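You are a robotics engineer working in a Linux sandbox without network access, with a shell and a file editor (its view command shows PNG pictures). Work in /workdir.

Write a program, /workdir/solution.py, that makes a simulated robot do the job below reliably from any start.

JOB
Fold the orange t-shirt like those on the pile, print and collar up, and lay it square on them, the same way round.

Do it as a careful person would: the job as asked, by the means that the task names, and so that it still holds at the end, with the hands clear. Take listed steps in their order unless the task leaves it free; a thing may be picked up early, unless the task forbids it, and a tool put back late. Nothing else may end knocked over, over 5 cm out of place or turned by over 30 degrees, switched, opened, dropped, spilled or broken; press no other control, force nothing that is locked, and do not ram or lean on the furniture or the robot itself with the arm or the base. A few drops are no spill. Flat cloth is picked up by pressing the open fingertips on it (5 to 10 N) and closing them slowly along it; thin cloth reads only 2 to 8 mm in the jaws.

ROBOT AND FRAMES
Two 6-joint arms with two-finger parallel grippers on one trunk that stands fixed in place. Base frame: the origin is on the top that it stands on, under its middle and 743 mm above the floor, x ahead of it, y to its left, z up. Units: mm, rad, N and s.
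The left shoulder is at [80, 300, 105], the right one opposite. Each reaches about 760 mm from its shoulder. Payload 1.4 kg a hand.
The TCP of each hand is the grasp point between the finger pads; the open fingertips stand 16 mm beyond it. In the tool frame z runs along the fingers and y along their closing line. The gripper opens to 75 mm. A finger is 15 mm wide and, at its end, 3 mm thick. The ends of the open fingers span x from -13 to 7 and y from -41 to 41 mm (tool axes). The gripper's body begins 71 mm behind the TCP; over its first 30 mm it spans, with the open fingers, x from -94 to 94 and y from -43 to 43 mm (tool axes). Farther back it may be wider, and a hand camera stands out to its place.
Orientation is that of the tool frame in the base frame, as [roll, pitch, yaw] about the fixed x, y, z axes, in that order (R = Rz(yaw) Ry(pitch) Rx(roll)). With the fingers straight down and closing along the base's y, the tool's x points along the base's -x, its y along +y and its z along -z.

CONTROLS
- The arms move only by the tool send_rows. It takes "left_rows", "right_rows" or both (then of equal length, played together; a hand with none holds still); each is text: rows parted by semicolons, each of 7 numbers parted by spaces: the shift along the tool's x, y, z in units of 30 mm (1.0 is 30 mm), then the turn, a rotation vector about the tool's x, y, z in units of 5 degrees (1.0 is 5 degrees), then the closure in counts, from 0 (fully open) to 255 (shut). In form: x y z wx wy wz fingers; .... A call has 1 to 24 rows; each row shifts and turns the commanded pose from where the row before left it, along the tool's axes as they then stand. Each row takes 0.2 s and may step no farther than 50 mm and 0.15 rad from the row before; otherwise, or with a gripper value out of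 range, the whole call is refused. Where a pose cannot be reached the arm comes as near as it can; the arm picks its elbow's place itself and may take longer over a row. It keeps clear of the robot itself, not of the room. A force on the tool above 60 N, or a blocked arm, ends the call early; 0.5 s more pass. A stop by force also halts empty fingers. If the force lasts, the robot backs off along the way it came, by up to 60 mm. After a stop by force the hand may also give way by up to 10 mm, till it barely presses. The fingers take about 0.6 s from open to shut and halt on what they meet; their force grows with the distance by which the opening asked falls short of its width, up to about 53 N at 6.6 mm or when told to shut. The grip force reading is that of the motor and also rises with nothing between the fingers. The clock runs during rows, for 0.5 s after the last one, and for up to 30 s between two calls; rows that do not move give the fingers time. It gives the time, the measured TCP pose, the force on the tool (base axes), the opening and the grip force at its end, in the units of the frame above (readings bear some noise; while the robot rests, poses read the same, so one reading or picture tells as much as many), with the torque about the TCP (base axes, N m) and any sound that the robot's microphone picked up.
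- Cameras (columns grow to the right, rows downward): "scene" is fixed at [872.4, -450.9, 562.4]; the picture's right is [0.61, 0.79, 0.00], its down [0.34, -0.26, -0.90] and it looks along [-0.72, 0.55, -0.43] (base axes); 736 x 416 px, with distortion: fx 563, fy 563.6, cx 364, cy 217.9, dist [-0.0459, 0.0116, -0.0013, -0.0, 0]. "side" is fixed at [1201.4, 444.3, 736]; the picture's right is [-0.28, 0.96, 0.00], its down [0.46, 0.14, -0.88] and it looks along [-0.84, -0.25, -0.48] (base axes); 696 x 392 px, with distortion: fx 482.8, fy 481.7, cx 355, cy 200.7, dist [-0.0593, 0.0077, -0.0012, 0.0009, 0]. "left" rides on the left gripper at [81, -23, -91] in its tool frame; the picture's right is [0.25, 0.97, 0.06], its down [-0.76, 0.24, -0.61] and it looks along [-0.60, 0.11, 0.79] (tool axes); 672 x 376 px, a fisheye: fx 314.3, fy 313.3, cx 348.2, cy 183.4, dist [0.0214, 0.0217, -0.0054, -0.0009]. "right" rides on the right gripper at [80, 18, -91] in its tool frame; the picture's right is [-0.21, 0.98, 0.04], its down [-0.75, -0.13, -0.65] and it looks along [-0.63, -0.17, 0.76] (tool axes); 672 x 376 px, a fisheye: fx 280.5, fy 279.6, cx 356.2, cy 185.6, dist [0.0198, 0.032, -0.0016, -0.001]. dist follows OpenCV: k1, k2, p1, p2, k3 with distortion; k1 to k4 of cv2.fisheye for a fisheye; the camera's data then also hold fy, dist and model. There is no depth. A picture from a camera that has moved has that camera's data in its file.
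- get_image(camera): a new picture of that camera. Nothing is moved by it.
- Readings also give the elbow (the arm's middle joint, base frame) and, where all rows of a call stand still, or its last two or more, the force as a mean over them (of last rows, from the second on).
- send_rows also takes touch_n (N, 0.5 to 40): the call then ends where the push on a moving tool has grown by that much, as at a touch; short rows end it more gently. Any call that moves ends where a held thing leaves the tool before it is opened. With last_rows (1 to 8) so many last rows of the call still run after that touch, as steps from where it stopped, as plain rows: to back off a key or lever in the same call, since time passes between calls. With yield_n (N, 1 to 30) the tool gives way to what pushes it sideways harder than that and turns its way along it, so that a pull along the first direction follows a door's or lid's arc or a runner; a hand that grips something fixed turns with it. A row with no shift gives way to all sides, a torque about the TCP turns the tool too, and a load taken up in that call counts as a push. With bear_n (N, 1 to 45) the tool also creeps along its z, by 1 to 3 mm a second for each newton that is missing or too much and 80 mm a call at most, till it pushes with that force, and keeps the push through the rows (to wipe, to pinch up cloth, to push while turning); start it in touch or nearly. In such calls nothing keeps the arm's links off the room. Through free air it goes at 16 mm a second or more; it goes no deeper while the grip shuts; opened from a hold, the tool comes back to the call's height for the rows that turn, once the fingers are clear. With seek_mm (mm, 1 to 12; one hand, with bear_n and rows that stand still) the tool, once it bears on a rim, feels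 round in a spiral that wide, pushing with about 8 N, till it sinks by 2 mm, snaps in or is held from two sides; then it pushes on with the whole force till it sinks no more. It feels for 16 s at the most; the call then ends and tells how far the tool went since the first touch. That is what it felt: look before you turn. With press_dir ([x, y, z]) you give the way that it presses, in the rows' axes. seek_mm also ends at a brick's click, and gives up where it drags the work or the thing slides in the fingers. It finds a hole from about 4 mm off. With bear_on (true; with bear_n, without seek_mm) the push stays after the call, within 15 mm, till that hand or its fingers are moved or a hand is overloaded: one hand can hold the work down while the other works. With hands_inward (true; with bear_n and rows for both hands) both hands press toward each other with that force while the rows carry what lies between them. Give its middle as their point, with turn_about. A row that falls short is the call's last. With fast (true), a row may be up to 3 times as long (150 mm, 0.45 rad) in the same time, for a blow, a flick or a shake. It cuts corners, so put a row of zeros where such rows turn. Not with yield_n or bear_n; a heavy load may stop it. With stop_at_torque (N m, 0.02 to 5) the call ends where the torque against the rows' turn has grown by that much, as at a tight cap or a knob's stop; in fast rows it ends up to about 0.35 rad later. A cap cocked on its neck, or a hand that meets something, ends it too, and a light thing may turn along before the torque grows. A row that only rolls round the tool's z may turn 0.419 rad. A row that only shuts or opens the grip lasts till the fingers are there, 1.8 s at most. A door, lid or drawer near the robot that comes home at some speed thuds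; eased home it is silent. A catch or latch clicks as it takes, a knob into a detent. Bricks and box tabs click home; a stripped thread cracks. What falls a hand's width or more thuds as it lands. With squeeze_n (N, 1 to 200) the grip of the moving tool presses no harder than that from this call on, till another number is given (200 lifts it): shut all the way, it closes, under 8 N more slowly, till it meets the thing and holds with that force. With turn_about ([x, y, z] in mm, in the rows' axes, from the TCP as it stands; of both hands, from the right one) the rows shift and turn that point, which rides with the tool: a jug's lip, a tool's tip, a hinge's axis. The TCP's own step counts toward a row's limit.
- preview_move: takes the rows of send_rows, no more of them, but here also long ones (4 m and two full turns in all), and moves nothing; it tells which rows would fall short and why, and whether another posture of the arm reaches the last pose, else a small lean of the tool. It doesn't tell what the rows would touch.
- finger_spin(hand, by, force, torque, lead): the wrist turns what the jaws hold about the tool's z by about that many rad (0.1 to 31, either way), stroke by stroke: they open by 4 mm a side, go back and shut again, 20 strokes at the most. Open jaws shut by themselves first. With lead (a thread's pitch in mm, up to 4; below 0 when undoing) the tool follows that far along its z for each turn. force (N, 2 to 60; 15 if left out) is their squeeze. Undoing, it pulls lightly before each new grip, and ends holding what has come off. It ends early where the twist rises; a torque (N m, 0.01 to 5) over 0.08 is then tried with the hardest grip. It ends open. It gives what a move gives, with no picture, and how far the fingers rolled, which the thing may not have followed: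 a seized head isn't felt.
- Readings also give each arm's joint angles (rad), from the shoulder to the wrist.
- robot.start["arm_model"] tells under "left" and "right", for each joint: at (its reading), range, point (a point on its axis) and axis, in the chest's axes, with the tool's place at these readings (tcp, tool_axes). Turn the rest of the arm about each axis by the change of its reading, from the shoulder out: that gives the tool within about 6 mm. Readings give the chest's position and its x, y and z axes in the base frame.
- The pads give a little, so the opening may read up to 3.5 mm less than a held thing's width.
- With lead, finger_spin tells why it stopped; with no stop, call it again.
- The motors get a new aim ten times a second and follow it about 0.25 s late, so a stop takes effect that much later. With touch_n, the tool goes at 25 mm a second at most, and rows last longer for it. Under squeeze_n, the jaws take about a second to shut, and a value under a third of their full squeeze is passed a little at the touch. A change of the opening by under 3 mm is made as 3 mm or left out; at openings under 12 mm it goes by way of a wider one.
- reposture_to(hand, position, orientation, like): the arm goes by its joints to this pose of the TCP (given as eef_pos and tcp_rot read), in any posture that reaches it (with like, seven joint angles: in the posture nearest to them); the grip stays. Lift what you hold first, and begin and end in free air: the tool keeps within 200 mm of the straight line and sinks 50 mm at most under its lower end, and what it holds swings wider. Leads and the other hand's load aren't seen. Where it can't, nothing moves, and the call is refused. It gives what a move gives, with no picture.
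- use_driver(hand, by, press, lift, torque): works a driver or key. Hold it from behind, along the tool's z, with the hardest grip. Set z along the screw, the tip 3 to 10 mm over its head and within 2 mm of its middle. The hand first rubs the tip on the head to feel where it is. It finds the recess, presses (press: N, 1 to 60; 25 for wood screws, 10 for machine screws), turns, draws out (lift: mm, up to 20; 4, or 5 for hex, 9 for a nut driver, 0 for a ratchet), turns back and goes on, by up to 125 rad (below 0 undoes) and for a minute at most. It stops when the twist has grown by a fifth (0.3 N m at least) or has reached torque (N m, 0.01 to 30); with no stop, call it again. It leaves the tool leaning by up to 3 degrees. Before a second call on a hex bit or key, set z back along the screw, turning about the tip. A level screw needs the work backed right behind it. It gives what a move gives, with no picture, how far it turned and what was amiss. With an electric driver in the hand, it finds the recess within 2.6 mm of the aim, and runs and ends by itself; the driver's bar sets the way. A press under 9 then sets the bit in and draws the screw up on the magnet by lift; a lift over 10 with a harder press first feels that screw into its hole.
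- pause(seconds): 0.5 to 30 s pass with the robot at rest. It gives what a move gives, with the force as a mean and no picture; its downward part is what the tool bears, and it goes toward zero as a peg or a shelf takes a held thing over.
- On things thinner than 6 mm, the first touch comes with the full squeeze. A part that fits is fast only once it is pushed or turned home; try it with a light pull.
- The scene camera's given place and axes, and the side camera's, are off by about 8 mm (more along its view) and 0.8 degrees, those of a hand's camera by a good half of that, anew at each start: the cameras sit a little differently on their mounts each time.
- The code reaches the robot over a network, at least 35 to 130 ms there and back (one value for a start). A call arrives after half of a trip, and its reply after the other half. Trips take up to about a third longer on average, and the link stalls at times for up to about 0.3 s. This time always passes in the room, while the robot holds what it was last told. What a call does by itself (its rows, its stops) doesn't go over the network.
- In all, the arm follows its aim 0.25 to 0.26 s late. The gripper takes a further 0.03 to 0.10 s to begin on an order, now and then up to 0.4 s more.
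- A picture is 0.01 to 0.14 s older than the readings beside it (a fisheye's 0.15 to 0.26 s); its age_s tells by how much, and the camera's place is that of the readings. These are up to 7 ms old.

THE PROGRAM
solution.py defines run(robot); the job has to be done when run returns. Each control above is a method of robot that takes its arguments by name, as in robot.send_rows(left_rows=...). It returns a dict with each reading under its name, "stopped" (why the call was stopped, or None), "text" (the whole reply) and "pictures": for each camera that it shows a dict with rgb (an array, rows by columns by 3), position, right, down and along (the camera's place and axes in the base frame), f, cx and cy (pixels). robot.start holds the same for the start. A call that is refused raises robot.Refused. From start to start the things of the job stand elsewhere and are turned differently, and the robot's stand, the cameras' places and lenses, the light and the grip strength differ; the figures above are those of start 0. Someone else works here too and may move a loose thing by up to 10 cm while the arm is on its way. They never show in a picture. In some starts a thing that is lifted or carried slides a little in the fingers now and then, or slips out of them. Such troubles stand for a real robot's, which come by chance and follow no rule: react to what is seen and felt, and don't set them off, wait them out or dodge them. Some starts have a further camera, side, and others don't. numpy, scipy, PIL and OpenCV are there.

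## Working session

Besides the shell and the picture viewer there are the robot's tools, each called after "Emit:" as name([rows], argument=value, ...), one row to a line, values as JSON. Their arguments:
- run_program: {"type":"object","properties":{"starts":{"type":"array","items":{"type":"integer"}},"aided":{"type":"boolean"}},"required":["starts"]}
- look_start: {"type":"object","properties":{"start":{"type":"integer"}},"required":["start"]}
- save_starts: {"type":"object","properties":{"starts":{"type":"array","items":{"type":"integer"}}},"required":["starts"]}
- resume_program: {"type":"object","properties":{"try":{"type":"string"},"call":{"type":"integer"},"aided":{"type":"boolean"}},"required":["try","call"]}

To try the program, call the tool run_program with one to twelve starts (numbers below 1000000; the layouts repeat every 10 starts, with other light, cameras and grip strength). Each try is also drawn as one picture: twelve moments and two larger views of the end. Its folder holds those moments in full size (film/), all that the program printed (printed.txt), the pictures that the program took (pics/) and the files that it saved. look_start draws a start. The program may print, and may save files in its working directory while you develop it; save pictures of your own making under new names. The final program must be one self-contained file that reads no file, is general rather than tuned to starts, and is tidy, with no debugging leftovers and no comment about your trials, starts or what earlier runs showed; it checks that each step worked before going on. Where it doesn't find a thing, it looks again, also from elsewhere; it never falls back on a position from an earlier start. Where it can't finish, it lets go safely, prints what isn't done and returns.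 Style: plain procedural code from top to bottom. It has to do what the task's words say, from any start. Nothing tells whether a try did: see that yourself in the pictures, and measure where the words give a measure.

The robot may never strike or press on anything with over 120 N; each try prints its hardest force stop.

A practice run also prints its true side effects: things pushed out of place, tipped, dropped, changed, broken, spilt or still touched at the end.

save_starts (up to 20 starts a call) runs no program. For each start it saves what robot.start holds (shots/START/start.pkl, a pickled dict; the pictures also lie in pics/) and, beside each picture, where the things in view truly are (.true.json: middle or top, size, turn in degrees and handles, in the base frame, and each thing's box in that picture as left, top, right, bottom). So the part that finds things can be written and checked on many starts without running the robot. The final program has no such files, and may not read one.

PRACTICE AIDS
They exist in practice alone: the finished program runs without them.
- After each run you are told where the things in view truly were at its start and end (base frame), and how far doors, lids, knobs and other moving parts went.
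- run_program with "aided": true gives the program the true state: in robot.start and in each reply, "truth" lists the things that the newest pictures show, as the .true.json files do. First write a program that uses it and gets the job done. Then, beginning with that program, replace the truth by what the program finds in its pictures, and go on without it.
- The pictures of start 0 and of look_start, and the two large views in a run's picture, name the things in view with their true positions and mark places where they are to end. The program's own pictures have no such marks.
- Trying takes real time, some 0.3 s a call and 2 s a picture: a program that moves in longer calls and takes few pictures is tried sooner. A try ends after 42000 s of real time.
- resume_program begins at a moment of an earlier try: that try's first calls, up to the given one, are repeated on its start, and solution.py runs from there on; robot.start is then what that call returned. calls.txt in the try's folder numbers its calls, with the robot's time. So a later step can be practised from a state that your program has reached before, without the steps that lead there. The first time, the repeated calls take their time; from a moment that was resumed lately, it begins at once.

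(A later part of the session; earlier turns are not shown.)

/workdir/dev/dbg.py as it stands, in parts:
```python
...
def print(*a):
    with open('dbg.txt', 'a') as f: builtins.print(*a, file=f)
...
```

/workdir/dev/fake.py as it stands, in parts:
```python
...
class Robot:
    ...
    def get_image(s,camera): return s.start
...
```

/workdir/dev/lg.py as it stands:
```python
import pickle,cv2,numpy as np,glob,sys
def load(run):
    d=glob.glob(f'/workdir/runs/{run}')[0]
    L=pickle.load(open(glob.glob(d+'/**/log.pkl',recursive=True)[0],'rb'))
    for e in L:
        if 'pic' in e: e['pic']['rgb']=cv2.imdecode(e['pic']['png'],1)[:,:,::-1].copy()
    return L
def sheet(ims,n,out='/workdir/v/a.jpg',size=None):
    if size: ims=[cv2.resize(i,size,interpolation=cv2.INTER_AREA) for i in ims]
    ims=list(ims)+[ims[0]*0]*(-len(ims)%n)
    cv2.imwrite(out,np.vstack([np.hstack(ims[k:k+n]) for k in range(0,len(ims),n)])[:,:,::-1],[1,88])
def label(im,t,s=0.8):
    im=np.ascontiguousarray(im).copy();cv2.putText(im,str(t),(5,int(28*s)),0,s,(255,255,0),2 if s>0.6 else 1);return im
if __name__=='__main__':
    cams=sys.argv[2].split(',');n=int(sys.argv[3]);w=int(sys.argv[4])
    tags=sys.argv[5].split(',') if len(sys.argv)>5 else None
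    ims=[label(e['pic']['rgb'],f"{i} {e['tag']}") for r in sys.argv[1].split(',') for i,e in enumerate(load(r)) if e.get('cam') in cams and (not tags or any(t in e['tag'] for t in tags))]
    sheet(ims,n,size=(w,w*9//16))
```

View /workdir/v/a.jpg

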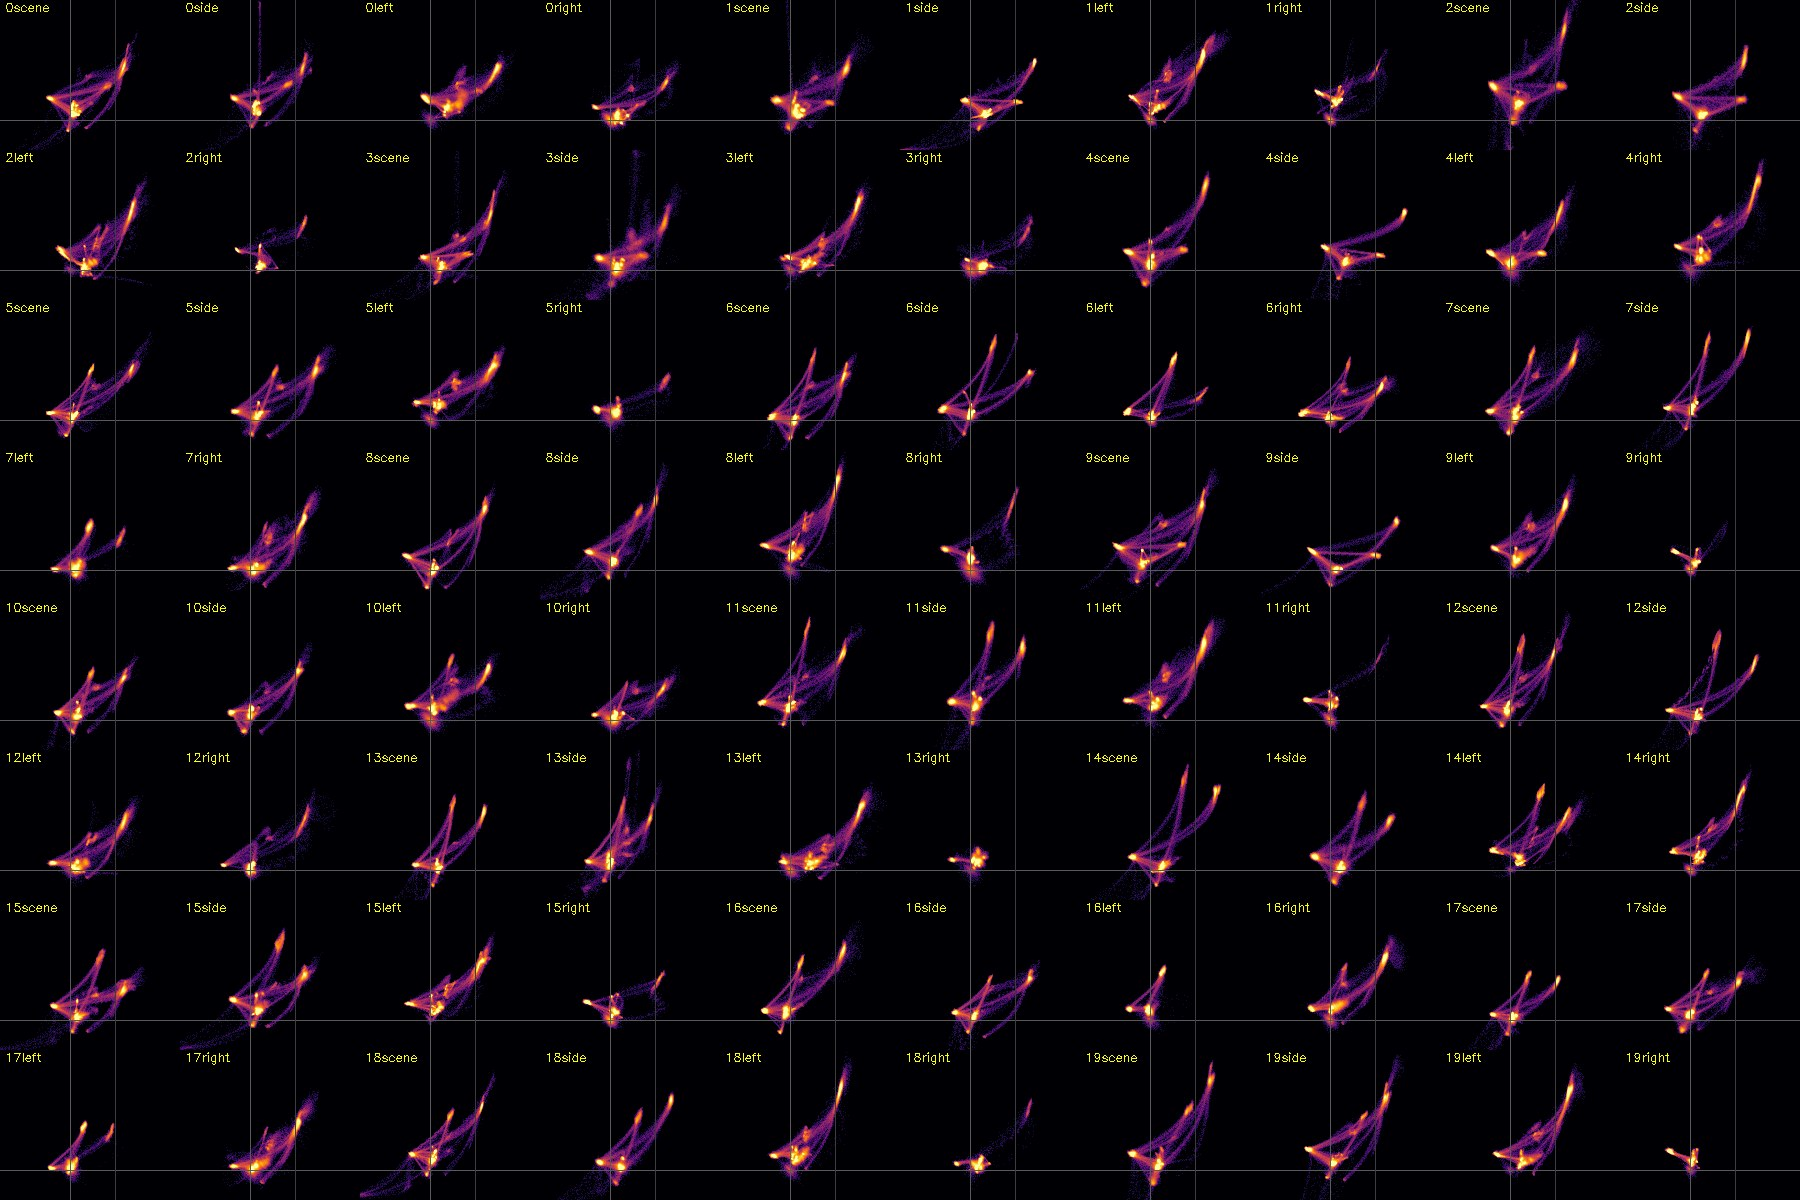

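```bash
mkdir -p /workdir/src; cd /workdir/src; cat > a_arm.py <<'E'
"""Folds the t-shirt that lies on the table and lays it on the pile of folded ones.

Lengths are in mm and angles in rad, in the base frame. The dict `rig` carries the robot and all that is known so far.
"""
import itertools

import cv2
import numpy as np
from scipy import ndimage
from scipy.optimize import least_squares
from scipy.spatial.transform import Rotation

HANDS = ("left", "right")
OTHER = {"left": "right", "right": "left"}
UP = np.array([0.0, 0.0, 1.0])

# The arms: each joint's place in the link before it, its axis, and the range that is used.
BASE = {"left": np.array([60.0, 300.0]), "right": np.array([60.0, -300.0])}
LINKS = np.array([[0, 0, 104.9], [20, 0, 0], [0, 0, 264], [-60.07, 0, 244.94], [0, 0, 74.1], [0, 0, 0]], float)
AXES = np.eye(3)[[2, 1, 1, 1, 0, 2]]
TCP = np.array([44.0, 0.0, 166.2])
TIP = np.array([-3.0, 0.0, 16.0])
Q_LOW = np.array([-2.3, -0.6, 0.45, -1.45, -1.35, -2.0])
Q_HIGH = np.array([2.3, 1.9, 2.85, 1.49, 1.35, 2.0])
STIFFNESS = np.array([80.0, 80.0, 80.0, 10.0, 10.0, 10.0]) * 1000
LINK_WEIGHTS = np.array([12.0, 9.0, 15.0])


class Unfinished(Exception):
    """The job cannot go on; the message tells why."""


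# ---------------------------------------------------------------- geometry and kinematics

def unit(v):
    return np.asarray(v, float) / (np.linalg.norm(v) + 1e-12)


def heading(angle):
    return np.array([np.cos(angle), np.sin(angle)])


def angle_of(v):
    return np.arctan2(v[1], v[0])


def wrap(angle):
    return (angle + np.pi) % (2 * np.pi) - np.pi


def turn(rotvec):
    return cv2.Rodrigues(np.asarray(rotvec, float))[0]


def turn_of(R):
    return Rotation.from_matrix(R).as_rotvec()


def link_frames(hand, q, flaws=None):
    """Places and axes of the six links. flaws: a shift and a tilt for each joint, and the give of three under load."""
    if flaws is not None:
        q = q + np.r_[0, flaws[36:39] * gravity_load(hand, q), 0, 0]
    p, R = np.array([*BASE[hand], 0.0]), np.eye(3)
    places, frames = [], []
    for j in range(6):
        p = p + R @ (LINKS[j] if flaws is None else LINKS[j] + flaws[6 * j:6 * j + 3])
        if flaws is not None:
            R = R @ turn(flaws[6 * j + 3:6 * j + 6])
        R = R @ turn(AXES[j] * q[j])
        places.append(p)
        frames.append(R)
    return np.array(places), np.array(frames)


def gravity_load(hand, q):
    """The rough torque (N m) of the arm's own weight on shoulder, elbow and wrist."""
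    places, frames = link_frames(hand, q)
    out = np.r_[places[1:4], [places[4] + 30 * frames[5][:, 2]]] @ frames[0][:, 0]
    middles = np.array([(out[0] + out[1]) / 2, (out[1] + out[2]) / 2, out[3]])
    return np.array([LINK_WEIGHTS[j:] @ (middles[j:] - out[j]) for j in range(3)]) / 1000


def forward(hand, q, flaws=None):
    """The TCP's place and the tool's axes."""
    places, frames = link_frames(hand, q, flaws)
    return places[5] + frames[5] @ TCP, frames[5]


def inverse(hand, tip, R):
    """Joint angles of the flawless arm for a place of the fingertips and tool axes; None where the arm is too short."""
    knuckle = tip - R @ (TCP + TIP)
    flat = knuckle[:2] - BASE[hand]
    out = np.array([*unit(flat), 0.0])
    side = np.array([-out[1], out[0], 0.0])
    pitch = np.arctan2(R[:, 2] @ out, R[2, 2]) % (2 * np.pi)
    upper, fore = LINKS[2, 2], np.hypot(LINKS[3, 0], LINKS[3, 2])
    a = np.hypot(*flat) - LINKS[1, 0] - LINKS[4, 2] * np.sin(pitch)
    b = knuckle[2] - LINKS[0, 2] - LINKS[4, 2] * np.cos(pitch)
    cos_bend = (a * a + b * b - upper ** 2 - fore ** 2) / (2 * upper * fore)
    if abs(cos_bend) > 1:
        return None
    bend = np.arccos(cos_bend)
    shoulder = np.arctan2(a, b) - np.arctan2(fore * np.sin(bend), upper + fore * cos_bend)
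    elbow = bend - np.arctan2(LINKS[3, 0], LINKS[3, 2])
    return np.array([angle_of(flat), shoulder, elbow, pitch - shoulder - elbow,
                     -np.arcsin(np.clip(R[:, 2] @ side, -1, 1)), np.arctan2(R[:, 0] @ side, R[:, 1] @ side)])


def leeway(q):
    """How far the joints stay from the ends of their ranges; below zero the pose is out of reach."""
    return -1.0 if q is None else min((q - Q_LOW).min(), (Q_HIGH - q).min())


def tip_pose(rig, hand, q):
    """Where the fingertips and the tool's axes truly are at these motor angles."""
    p, R = forward(hand, q, rig["flaws"][hand])
    return p + R @ TIP, R


def joints_for(rig, hand, tip, R, guess=None, level=0.0):
    """Motor angles that truly put the fingertips there, with the tool as near to R as the arm allows.

    level weighs how strictly the slope of the closing line is kept.
    """
    if guess is None:
        guess = inverse(hand, tip, R)
    if guess is None:
        bearing = angle_of(tip[:2] - BASE[hand])
        side = heading(bearing + np.pi / 2)
        guess = [bearing, 1.0, 0.7, 1.1, 0.0, np.arctan2(R[:2, 0] @ side, R[:2, 1] @ side)]
    q = np.clip(guess, Q_LOW, Q_HIGH)
    for _ in range(25):
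        places, frames = link_frames(hand, q, rig["flaws"][hand])
        here, axes = places[5] + frames[5] @ (TCP + TIP), np.einsum("jab,jb->ja", frames, AXES)
        miss = np.r_[tip - here, 15 * turn_of(R @ frames[5].T), level * (R[2, 1] - frames[5][2, 1])]
        slopes = np.c_[np.cross(axes, here - places), 15 * axes, level * np.cross(axes, frames[5][:, 1])[:, 2]].T
        step, free = np.zeros(6), np.ones(6, bool)
        while free.any():
            part = slopes[:, free]
            step[free] = np.linalg.solve(part.T @ part + 30 * np.eye(free.sum()), part.T @ (miss - slopes[:, ~free] @ step[~free]))
            beyond = np.maximum(Q_LOW - q - step, q + step - Q_HIGH) * free
            if beyond.max() <= 1e-9:
                break
            j = beyond.argmax()
            step[j], free[j] = np.clip(q[j] + step[j], Q_LOW[j], Q_HIGH[j]) - q[j], False
        q = q + step * min(1.0, 0.3 / (np.abs(step).max() + 1e-12))
        if np.abs(step).max() < 1e-3:
            break
    return q


def arm_balls(hand, q):
    """Balls (x, y, z, radius) that cover the arm. The last six cover the hand and its camera."""
    places, frames = link_frames(hand, q)
    t = np.linspace(0, 1, 5)[:, None]
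    hand_balls = np.array([[0, 0, 45, 38], [0, 28, 90, 38], [0, -28, 90, 38], [25, 0, 130, 30], [42, 0, 168, 16], [125, 0, 73, 20]], float)
    hand_balls[:, :3] = places[5] + hand_balls[:, :3] @ frames[5].T
    links = np.r_[[places[0] - 60 * UP], places[1] + t * (places[2] - places[1]), places[2] + t[1:] * (places[3] - places[2]),
                  [places[4], places[4] - 50 * frames[3][:, 0]]]
    return np.r_[np.c_[links, np.full(len(links), 45.0)], hand_balls]


MAST_BALLS = np.array([[0, 0, 20, 52]] + [[0, 0, z, 30] for z in range(70, 700, 40)], float)


def gap(a, b):
    """The least distance between two sets of balls."""
    return (np.linalg.norm(a[:, None, :3] - b[None, :, :3], axis=2) - a[:, None, 3] - b[None, :, 3]).min()


def clearance(joints):
    """The least gap between the arms, the mast, and each hand and its own arm's foot."""
    balls = [arm_balls(hand, q) for hand, q in joints.items()]
    gaps = [min(gap(b, MAST_BALLS), gap(b[-6:], b[:3])) for b in balls]
    return min(gaps + [gap(*balls)] if len(balls) == 2 else gaps)


def read_joints(reply, hand):
    angles = reply[hand + "_joint angles"]
    sign = -1.0 if hand == "left" else 1.0
    return np.array([sign * angles[0], angles[1], angles[3], angles[4], sign * (angles[5] - np.pi / 2), sign * angles[6]])


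def read_pose(reply, hand):
    return np.array(reply[hand + "_eef_pos"], float), Rotation.from_euler("xyz", reply[hand + "_tcp_rot"]).as_matrix()
E
cat > b_cam.py <<'E'


# ---------------------------------------------------------------- cameras

def project(view, points):
    """Pixels of points in the base frame; far outside the picture where the camera cannot see them."""
    lens = view["lens"]
    k = [float(c) for c in lens["dist"]]
    seen = (points - view["place"].astype(points.dtype)) @ view["axes"].astype(points.dtype)
    a, b, depth = seen[..., 0], seen[..., 1], seen[..., 2]
    if lens.get("model") == "fisheye":
        r = np.sqrt(a * a + b * b) + 1e-6
        angle = np.arctan2(r, depth)
        t = angle * angle
        scale = angle * (1 + t * (k[0] + t * (k[1] + t * (k[2] + t * k[3])))) / r
        x, y, valid = a * scale, b * scale, angle < 1.1
    else:
        a, b = a / np.maximum(depth, 1.0), b / np.maximum(depth, 1.0)
        t = np.minimum(a * a + b * b, 2.0)
        scale = 1 + t * (k[0] + t * (k[1] + t * k[4]))
        x = a * scale + 2 * k[2] * a * b + k[3] * (t + 2 * a * a)
        y = b * scale + k[2] * (t + 2 * b * b) + 2 * k[3] * a * b
        valid = (depth > 1) & (t < 1.5)
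    return np.where(valid, lens["f"] * x + lens["cx"], -99), np.where(valid, lens["fy"] * y + lens["cy"], -99)


def make_grid(centre, half, step):
    """A square of places on the table; its rows run along x and its columns along y."""
    ticks = np.arange(-half, half + step / 2, step)
    xy = np.stack(np.meshgrid(centre[0] + ticks, centre[1] + ticks, indexing="ij"), -1)
    return {"xy": xy.astype(np.float32), "step": step, "corner": xy[0, 0]}


def sample(grid, layer, xy, outside=0.0):
    cells = (np.asarray(xy, float) - grid["corner"]) / grid["step"]
    return ndimage.map_coordinates(np.asarray(layer, np.float32), cells.reshape(-1, 2).T, order=1, cval=outside).reshape(cells.shape[:-1])


def from_above(view, layer, grid, z):
    """A layer of the picture as it looks from above if all lies at the height z."""
    z = np.broadcast_to(np.asarray(z, np.float32), grid["xy"].shape[:2])
    u, v = project(view, np.dstack([grid["xy"], z]))
    return cv2.remap(view[layer], u.astype(np.float32), v.astype(np.float32), cv2.INTER_LINEAR)


def blur(layer, sigma):
    return cv2.GaussianBlur(np.asarray(layer, np.float32), (0, 0), sigma)


def disc(radius):
    return cv2.getStructuringElement(cv2.MORPH_ELLIPSE, (2 * int(radius) + 1,) * 2)


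def morph(mask, operation, radius):
    return cv2.morphologyEx(mask.astype(np.uint8), operation, disc(radius)) > 0


def make_view(rig, camera, picture):
    """A picture with its camera's pose and its layers: orange cloth, green table top, and the cloth's weave."""
    rgb = np.asarray(picture["rgb"])
    soft = blur(rgb, 0.8) + 8
    redness, yellowness = np.log(soft[..., 0] / soft[..., 1]), np.log(soft[..., 1] / soft[..., 2])
    orange = morph((redness > 0.36) & (yellowness > 0.22), cv2.MORPH_ERODE, 2)
    if orange.sum() > 0.5 * rig["orange"].get(camera, (0, 600))[1]:
        rig["orange"][camera] = np.percentile(redness[orange], 60), orange.sum()
    typical = rig["orange"].get(camera, (0.55, 0))[0]
    cloth = morph((redness > typical - 0.17) & (yellowness > 0.1), cv2.MORPH_OPEN, 1)
    cloth |= morph(cloth, cv2.MORPH_DILATE, 1) & (redness > typical - 0.33)
    table = morph(redness < np.clip(typical - 0.64, -0.13, -0.04), cv2.MORPH_OPEN, 1)
    inner = morph(morph(cloth, cv2.MORPH_CLOSE, 4), cv2.MORPH_ERODE, 1).astype(np.float32)
    shade = np.log(rgb[..., 0] + 20.0 + rgb[..., 1]).astype(np.float32)
    weave = (shade - blur(shade * inner, 4) / (blur(inner, 4) + 1e-6)) * inner
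    lens = {"fy": picture["f"], "dist": np.zeros(5), **{k: picture[k] for k in ("f", "fy", "cx", "cy", "dist", "model") if k in picture}}
    place, axes = np.array(picture["position"], float), np.column_stack([picture["right"], picture["down"], picture["along"]])
    view = {"camera": camera, "lens": lens, "rgb": rgb, "cloth": cloth.astype(np.float32), "table": table.astype(np.float32),
            "weave": weave, "given": (place, axes), "play": np.zeros(6)}
    if camera in HANDS:
        p, R = read_pose(rig["reply"], camera)
        rig["mount"].setdefault(camera, (R.T @ (place - p), R.T @ axes))
        view["joints"] = read_joints(rig["reply"], camera)
    place_view(rig, view)
    return view


def take_view(rig, camera):
    return make_view(rig, camera, rig["robot"].get_image(camera=camera)["pictures"][camera])


def camera_pose(rig, hand, q):
    flaws = rig["flaws"][hand]
    p, R = forward(hand, q, flaws)
    place, axes = rig["mount"][hand]
    return p + R @ (place + flaws[39:42]), R @ turn(flaws[42:45]) @ axes


def place_view(rig, view):
    """Sets the view's pose from all that is known of the flaws of its arm or mount."""
    if view["camera"] in HANDS:
        view["place"], view["axes"] = camera_pose(rig, view["camera"], view["joints"] + view["play"])
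    else:
        flaws = rig["flaws"][view["camera"]]
        view["place"], view["axes"] = view["given"][0] + flaws[:3], turn(flaws[3:]) @ view["given"][1]


# ---------------------------------------------------------------- calibration on the cloth's weave

ARM_SPREAD = np.r_[np.c_[np.array([3.0, 1, 1, 1, 1, 0.7])[:, None] * np.ones(3),
                         np.radians(0.25 + AXES * np.array([0.6, 0.8, 0.8, 2.2, 2.2, 2.7])[:, None])].ravel(),
                   np.radians([0.15, 0.25, 0.7]), [3.5] * 3, np.radians([0.4] * 3)]
MOUNT_SPREAD = np.r_[[6.0] * 3, np.radians([0.5] * 3)]
PLAY_SPREAD = np.radians([0.25, 0.15, 0.15, 0.25, 0.25, 0.35])
CLOTH_TOP = 3.5


def weave_marks(rig, view, grid, height):
    """Marks in the weave: their places on the grid, descriptors, and rays in the camera's axes."""
    z = rig["table"] + height
    picture = np.clip(128 + 1000 * from_above(view, "weave", grid, z), 0, 255).astype(np.uint8)
    mask = morph(from_above(view, "cloth", grid, z) > 0.5, cv2.MORPH_ERODE, 2).astype(np.uint8)
    keys, descriptors = cv2.SIFT_create(nfeatures=2000, contrastThreshold=0.012).detectAndCompute(picture, mask)
    xy = grid["corner"] + grid["step"] * np.array([k.pt[::-1] for k in keys]).reshape(-1, 2)
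    rays = (np.c_[xy, np.full(len(xy), z)] - view["place"]) @ view["axes"]
    return {"view": view, "xy": xy, "descriptors": descriptors, "rays": rays / np.linalg.norm(rays, axis=1, keepdims=True)}


def tie(rig, a, b, height, spread, reach):
    """Notes the marks that two views share. They lie `height` over the table, give or take `spread`."""
    if min(len(a["xy"]), len(b["xy"])) < 15:
        return False
    pairs = cv2.BFMatcher().knnMatch(a["descriptors"], b["descriptors"], 2)
    pairs = np.array([(m.queryIdx, m.trainIdx) for m, n in pairs if m.distance < 0.78 * n.distance], int).reshape(-1, 2)
    pairs = pairs[np.linalg.norm(a["xy"][pairs[:, 0]] - b["xy"][pairs[:, 1]], axis=1) < reach]
    if len(pairs) < 15:
        return False
    agree = cv2.findHomography(a["xy"][pairs[:, 0]], b["xy"][pairs[:, 1]], cv2.RANSAC, 1.5 + spread / 8)[1]
    pairs = pairs[agree[:, 0] > 0]
    if len(pairs) < 15:
        return False
    pairs = pairs[np.random.default_rng(0).permutation(len(pairs))[:40]]
    rig["ties"].append({"views": (a["view"], b["view"]), "rays": (a["rays"][pairs[:, 0]], b["rays"][pairs[:, 1]]),
                        "height": height, "spread": spread})
    return True


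def twists(point, axes):
    """Motions (shift at the origin, turn) for unit shifts along three axes and unit turns about them at a point."""
    return np.r_[np.c_[axes.T, np.zeros((3, 3))], np.c_[np.cross(point, axes.T), axes.T]]


def view_twists(rig, view):
    """How the camera moves with each flaw, and for a hand's camera with the play of each joint."""
    if view["camera"] not in HANDS:
        return twists(view["place"], np.eye(3))
    places, frames = link_frames(view["camera"], view["joints"], rig["flaws"][view["camera"]])
    axes = np.einsum("jab,jb->ja", frames, AXES)
    joints = np.c_[np.cross(places, axes), axes]
    links = [twists(p, R) for p, R in zip(places, [np.eye(3), *frames[:5]])]
    return np.vstack([*links, joints[1:4] * gravity_load(view["camera"], view["joints"])[:, None], twists(view["place"], frames[5]), joints])


def tie_terms(rig, link):
    """A tie's misses in units of their noise, and their slopes by the motion of both cameras and by the table's height."""
    z = rig["table"] + link["height"]
    heights = sum(view["place"][2] - z for view in link["views"])
    miss, parallax, noise, slopes, rises = 0, 0, 0, [], []
    for sign, view, rays in zip((1, -1), link["views"], link["rays"]):
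        d = rays @ view["axes"].T
        far = (z - view["place"][2]) / d[:, 2]
        hits = view["place"] + d * far[:, None]
        slant = d[:, :2] / d[:, 2:]
        motion = np.concatenate([np.broadcast_to(np.eye(3), (len(d), 3, 3)), np.cross(hits[:, None], np.eye(3))], 2)
        slopes.append(sign * (motion[:, :2] - slant[:, :, None] * motion[:, 2:]))
        rises.append([0, 0, 1, view["place"][1], -view["place"][0], 0])
        miss, parallax = miss + sign * hits[:, :2], parallax + sign * slant
        noise = noise + (0.55 * far / view["lens"]["f"]) ** 2 / np.abs(d[:, 2])
    slopes = np.concatenate([*slopes, parallax[:, :, None]], 2) - miss[:, :, None] * np.r_[rises[0], rises[1], -2] / heights
    along = parallax / (np.linalg.norm(parallax, axis=1, keepdims=True) + 1e-9)
    loose = 1 - np.sqrt(noise / (noise + link["spread"] ** 2 * (parallax ** 2).sum(1)))
    whiten = (np.eye(2) - loose[:, None, None] * along[:, :, None] * along[:, None]) / np.sqrt(noise)[:, None, None]
    return (whiten @ miss[:, :, None])[:, :, 0], whiten @ slopes


def calibrate(rig, rounds):
    """Finds the flaws of arms and camera mounts, and the table's height, at which all ties agree."""
    views = list({id(v): v for link in rig["ties"] for v in link["views"]}.values())
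    table = np.array([rig["table"]])
    unknowns = [(table, np.array([8.0]))] + [(f, ARM_SPREAD if c in HANDS else MOUNT_SPREAD) for c, f in rig["flaws"].items()]
    unknowns += [(v["play"], PLAY_SPREAD) for v in views if v["camera"] in HANDS]
    ends = np.cumsum([len(values) for values, _ in unknowns])
    slots = {id(values): np.arange(end - len(values), end) for (values, _), end in zip(unknowns, ends)}
    spread = np.concatenate([s for _, s in unknowns])
    for _ in range(rounds):
        normal, pull = np.diag(spread ** -2.0), np.concatenate([values for values, _ in unknowns]) / spread ** 2
        motion = {id(v): view_twists(rig, v) for v in views}
        for link in rig["ties"]:
            miss, slopes = tie_terms(rig, link)
            size = (miss ** 2).sum(1)
            link["miss"] = np.sqrt(np.median(size))
            weight = (1 + size / max(3.0, 2 * link["miss"] ** 2))[:, None] ** -0.5
            miss, slopes = (miss * weight).ravel(), (slopes * weight[:, :, None]).reshape(-1, 13)
            spreadout = np.zeros((13, len(spread)))
            spreadout[12, 0] = 1
            for first, v in zip((0, 6), link["views"]):
                columns = np.r_[slots[id(rig["flaws"][v["camera"]])], slots.get(id(v["play"]), [])].astype(int)
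                spreadout[first:first + 6, columns] = motion[id(v)].T
            used = np.flatnonzero(spreadout.any(0))
            part = spreadout[:, used]
            normal[np.ix_(used, used)] += part.T @ (slopes.T @ slopes) @ part
            pull[used] += part.T @ (slopes.T @ miss)
        step = -spread * np.linalg.solve(normal * np.outer(spread, spread), pull * spread)
        for values, _ in unknowns:
            values += step[slots[id(values)]]
        rig["table"] = float(table[0])
        for view in views:
            place_view(rig, view)


# ---------------------------------------------------------------- maps of the cloth

def cloth_map(rig, views, centre, half, top, step=1.5):
    """The cloth's outline, height over the table and colour, from views that see it from different places."""
    grid = make_grid(centre, half, step)
    levels = np.arange(0.0, top, 2.5)
    window = lambda layer: cv2.blur(layer, (7, 7))
    scores = []
    for level in levels:
        layers = [[from_above(v, name, grid, rig["table"] + level) for name in ("weave", "cloth", "table")] for v in views]
        weaves = [w - window(w) for w, _, _ in layers]
        weaves = [w / np.sqrt(window(w * w) + 2e-5) for w in weaves]
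        cloths = [c for _, c, _ in layers]
        pairs = list(itertools.combinations(range(len(views)), 2))
        alike = sum(weaves[i] * weaves[j] * cloths[i] * cloths[j] for i, j in pairs)
        seen = sum(cloths[i] * cloths[j] for i, j in pairs)
        bare = np.max([t for _, _, t in layers], 0)
        scores.append(blur(alike, 3) / (blur(seen, 3) + 0.15) - bare - (seen < 0.5))
    scores = np.array(scores)
    weights = np.exp(12 * (scores - scores.max(0)))
    weights *= np.abs(np.arange(len(levels))[:, None, None] - scores.argmax(0)) <= 1
    height = ((weights * levels[:, None, None]).sum(0) / weights.sum(0)).astype(np.float32)
    sure = morph((scores.max(0) > 0.3) & (np.abs(height - ndimage.median_filter(height, 7)) < 4), cv2.MORPH_OPEN, 2)
    if sure.any():
        height = height[tuple(ndimage.distance_transform_edt(~sure, return_distances=False, return_indices=True))]
    rim = rig["table"] + np.maximum(0.6 * blur(height, 5), 2)
    cloth = sum(from_above(v, "cloth", grid, rim) for v in views)
    table = sum(from_above(v, "table", grid, rim) for v in views)
    shown = [from_above(v, "cloth", grid, rig["table"] + height)[..., None] + 1e-3 for v in views]
    rgb = sum(from_above(v, "rgb", grid, rig["table"] + height) * w for v, w in zip(views, shown)) / sum(shown)
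    return {"grid": grid, "cloth": (cloth > 0.5) & (table < 0.5), "height": height, "sure": sure, "rgb": rgb, "views": views}
E
cat > ../dev/t4.py <<'E'
import sys,time
from lg import load,sheet
exec(open('/workdir/src/a_arm.py').read()+open('/workdir/src/b_cam.py').read())
np.set_printoptions(precision=2,suppress=True,linewidth=200)
L=load(sys.argv[1]);T={t['name']:t for e in L for t in e['truth']};sh=T['orange club t-shirt']
rig=dict(flaws={'left':np.zeros(45),'right':np.zeros(45),'scene':np.zeros(6),'side':np.zeros(6)},mount={},orange={},ties=[],table=-5.)
V=[];t=time.time()
for e in L:
    rig['reply']=e['reply'];V.append(make_view(rig,e['cam'],e['pic']))
print('views',time.time()-t);t=time.time()
g=make_grid(sh['centre'],280,1.4)
M=[weave_marks(rig,v,g,CLOTH_TOP) for v in V];print('marks',time.time()-t);t=time.time()
for i in range(len(M)):
    for j in {1,2,8,i-1}:
        if 0<=j<i: tie(rig,M[i],M[j],CLOTH_TOP,1.5,110)
print('tie',len(rig['ties']),time.time()-t);t=time.time()
calibrate(rig,7);print('cal',time.time()-t,np.array([l['miss'] for l in rig['ties']]))
print('table',rig['table'],T['shirt board']['foot_top_z'][0])
for h in HANDS:
    f=rig['flaws'][h];a=f[:36].reshape(6,6).copy();a[:,3:]=np.degrees(a[:,3:]);print(a,np.degrees(f[36:39]),f[39:42],np.degrees(f[42:]))
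print(np.degrees([v['play'] for v in V if v['camera'] in HANDS]).std(0))
ims=[]
for ids,c,half,top in (([1,2,10],sh['centre'],280,35),([2,9],T['folded club t-shirt']['centre'],160,70)):
    t=time.time();m=cloth_map(rig,[V[i] for i in ids],c,half,top);print('map',time.time()-t)
    im=m['rgb'].astype('u1').copy()
    for c in sh['own_corners']+[sh['neck']]+T['folded club t-shirt']['corners']: cv2.circle(im,tuple(((np.array(c[:2])-m['grid']['corner'])/m['grid']['step']).round().astype(int)[::-1].tolist()),1,(0,255,255),-1)
    hm=cv2.applyColorMap((m['height']*255/top).astype('u1'),cv2.COLORMAP_TURBO)[:,:,::-1]*(m['cloth']*(0.6+0.4*m['sure']))[...,None]
    ims+=[cv2.resize(im,(500,500)),cv2.resize(hm.astype('u1'),(500,500))]
for i in (3,4,14,12):
    if i>=len(V): continue
    v=V[i];h=v['camera'];tip,R=tip_pose(rig,h,v['joints']+v['play']);w=L[i]['reply'][h+'_gripper_width']
    u,vv=project(v,np.array([tip+R@[x,s*w/2,0] for s in(1,-1) for x in (0,10)]));im=cv2.resize(v['rgb'][30:280,215:465],(500,500))
    for a,b in zip(u,vv): cv2.circle(im,(int((a-215)*2),int((b-30)*2)),2,(0,255,255),-1)
    ims.append(im)
sheet(ims,4)
E
cd ../dev; python3 t4.py 003_start14
```

```text
views 0.18703198432922363
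marks 1.0200836658477783
tie 78 1.2755630016326904
cal 0.19647526741027832 [0.37 0.41 0.49 0.36 0.47 0.53 0.48 0.54 0.53 0.45 0.43 0.45 0.4  0.48 0.51 0.42 0.45 0.44 0.36 0.35 0.44 0.35 0.34 0.37 0.45 0.35 0.44 0.34 0.4  0.4  0.35 0.46 0.28 0.42 0.41 0.44 0.45 0.47 0.41
 0.5  0.46 0.47 0.4  0.43 0.41 0.63 0.42 0.42 0.52 0.51 0.56 0.45 0.45 0.67 0.33 0.34 0.48 0.59 0.38 0.43 0.38 0.37 0.51 0.4  0.53 0.59 0.36 0.32 0.4  0.39 0.42 0.45 0.47 0.47 0.42 0.55 0.5  0.54]
table 0.1764122269181649 -3.0
[[ 3.01  2.81 -0.03  0.4  -0.94 -0.09]
 [-0.12  0.42 -0.01 -0.12  1.26 -0.02]
 [ 0.25  0.42 -0.36 -0.18 -0.03 -0.02]
 [ 0.1   0.42 -1.02 -0.02  3.55 -0.06]
 [-0.42  0.42  0.26 -1.26  0.07 -0.12]
 [-0.21 -1.17 -0.06 -0.01  0.08  3.37]] [ 0.02 -0.15  0.3 ] [ 3.71 -1.18 -1.47] [0.53 0.06 0.07]
[[-0.66 -1.46 -1.72 -0.23 -0.31 -0.09]
 [-0.08 -0.03 -0.19 -0.02  0.52 -0.01]
 [ 0.22 -0.03 -0.34 -0.21 -0.61  0.12]
 [-0.2  -0.03  0.11 -0.    1.25 -0.02]
 [-0.39 -0.03  0.15 -0.57  0.04  0.08]
 [-0.19  0.42 -0.11 -0.01  0.18  3.5 ]] [ 0.   -0.02  0.44] [ 3.18  0.15 -2.81] [ 0.58 -0.55  0.1 ]
[0.22 0.15 0.09 0.18 0.22 0.4 ]
map 0.4228699207305908
map 0.16162443161010742
```

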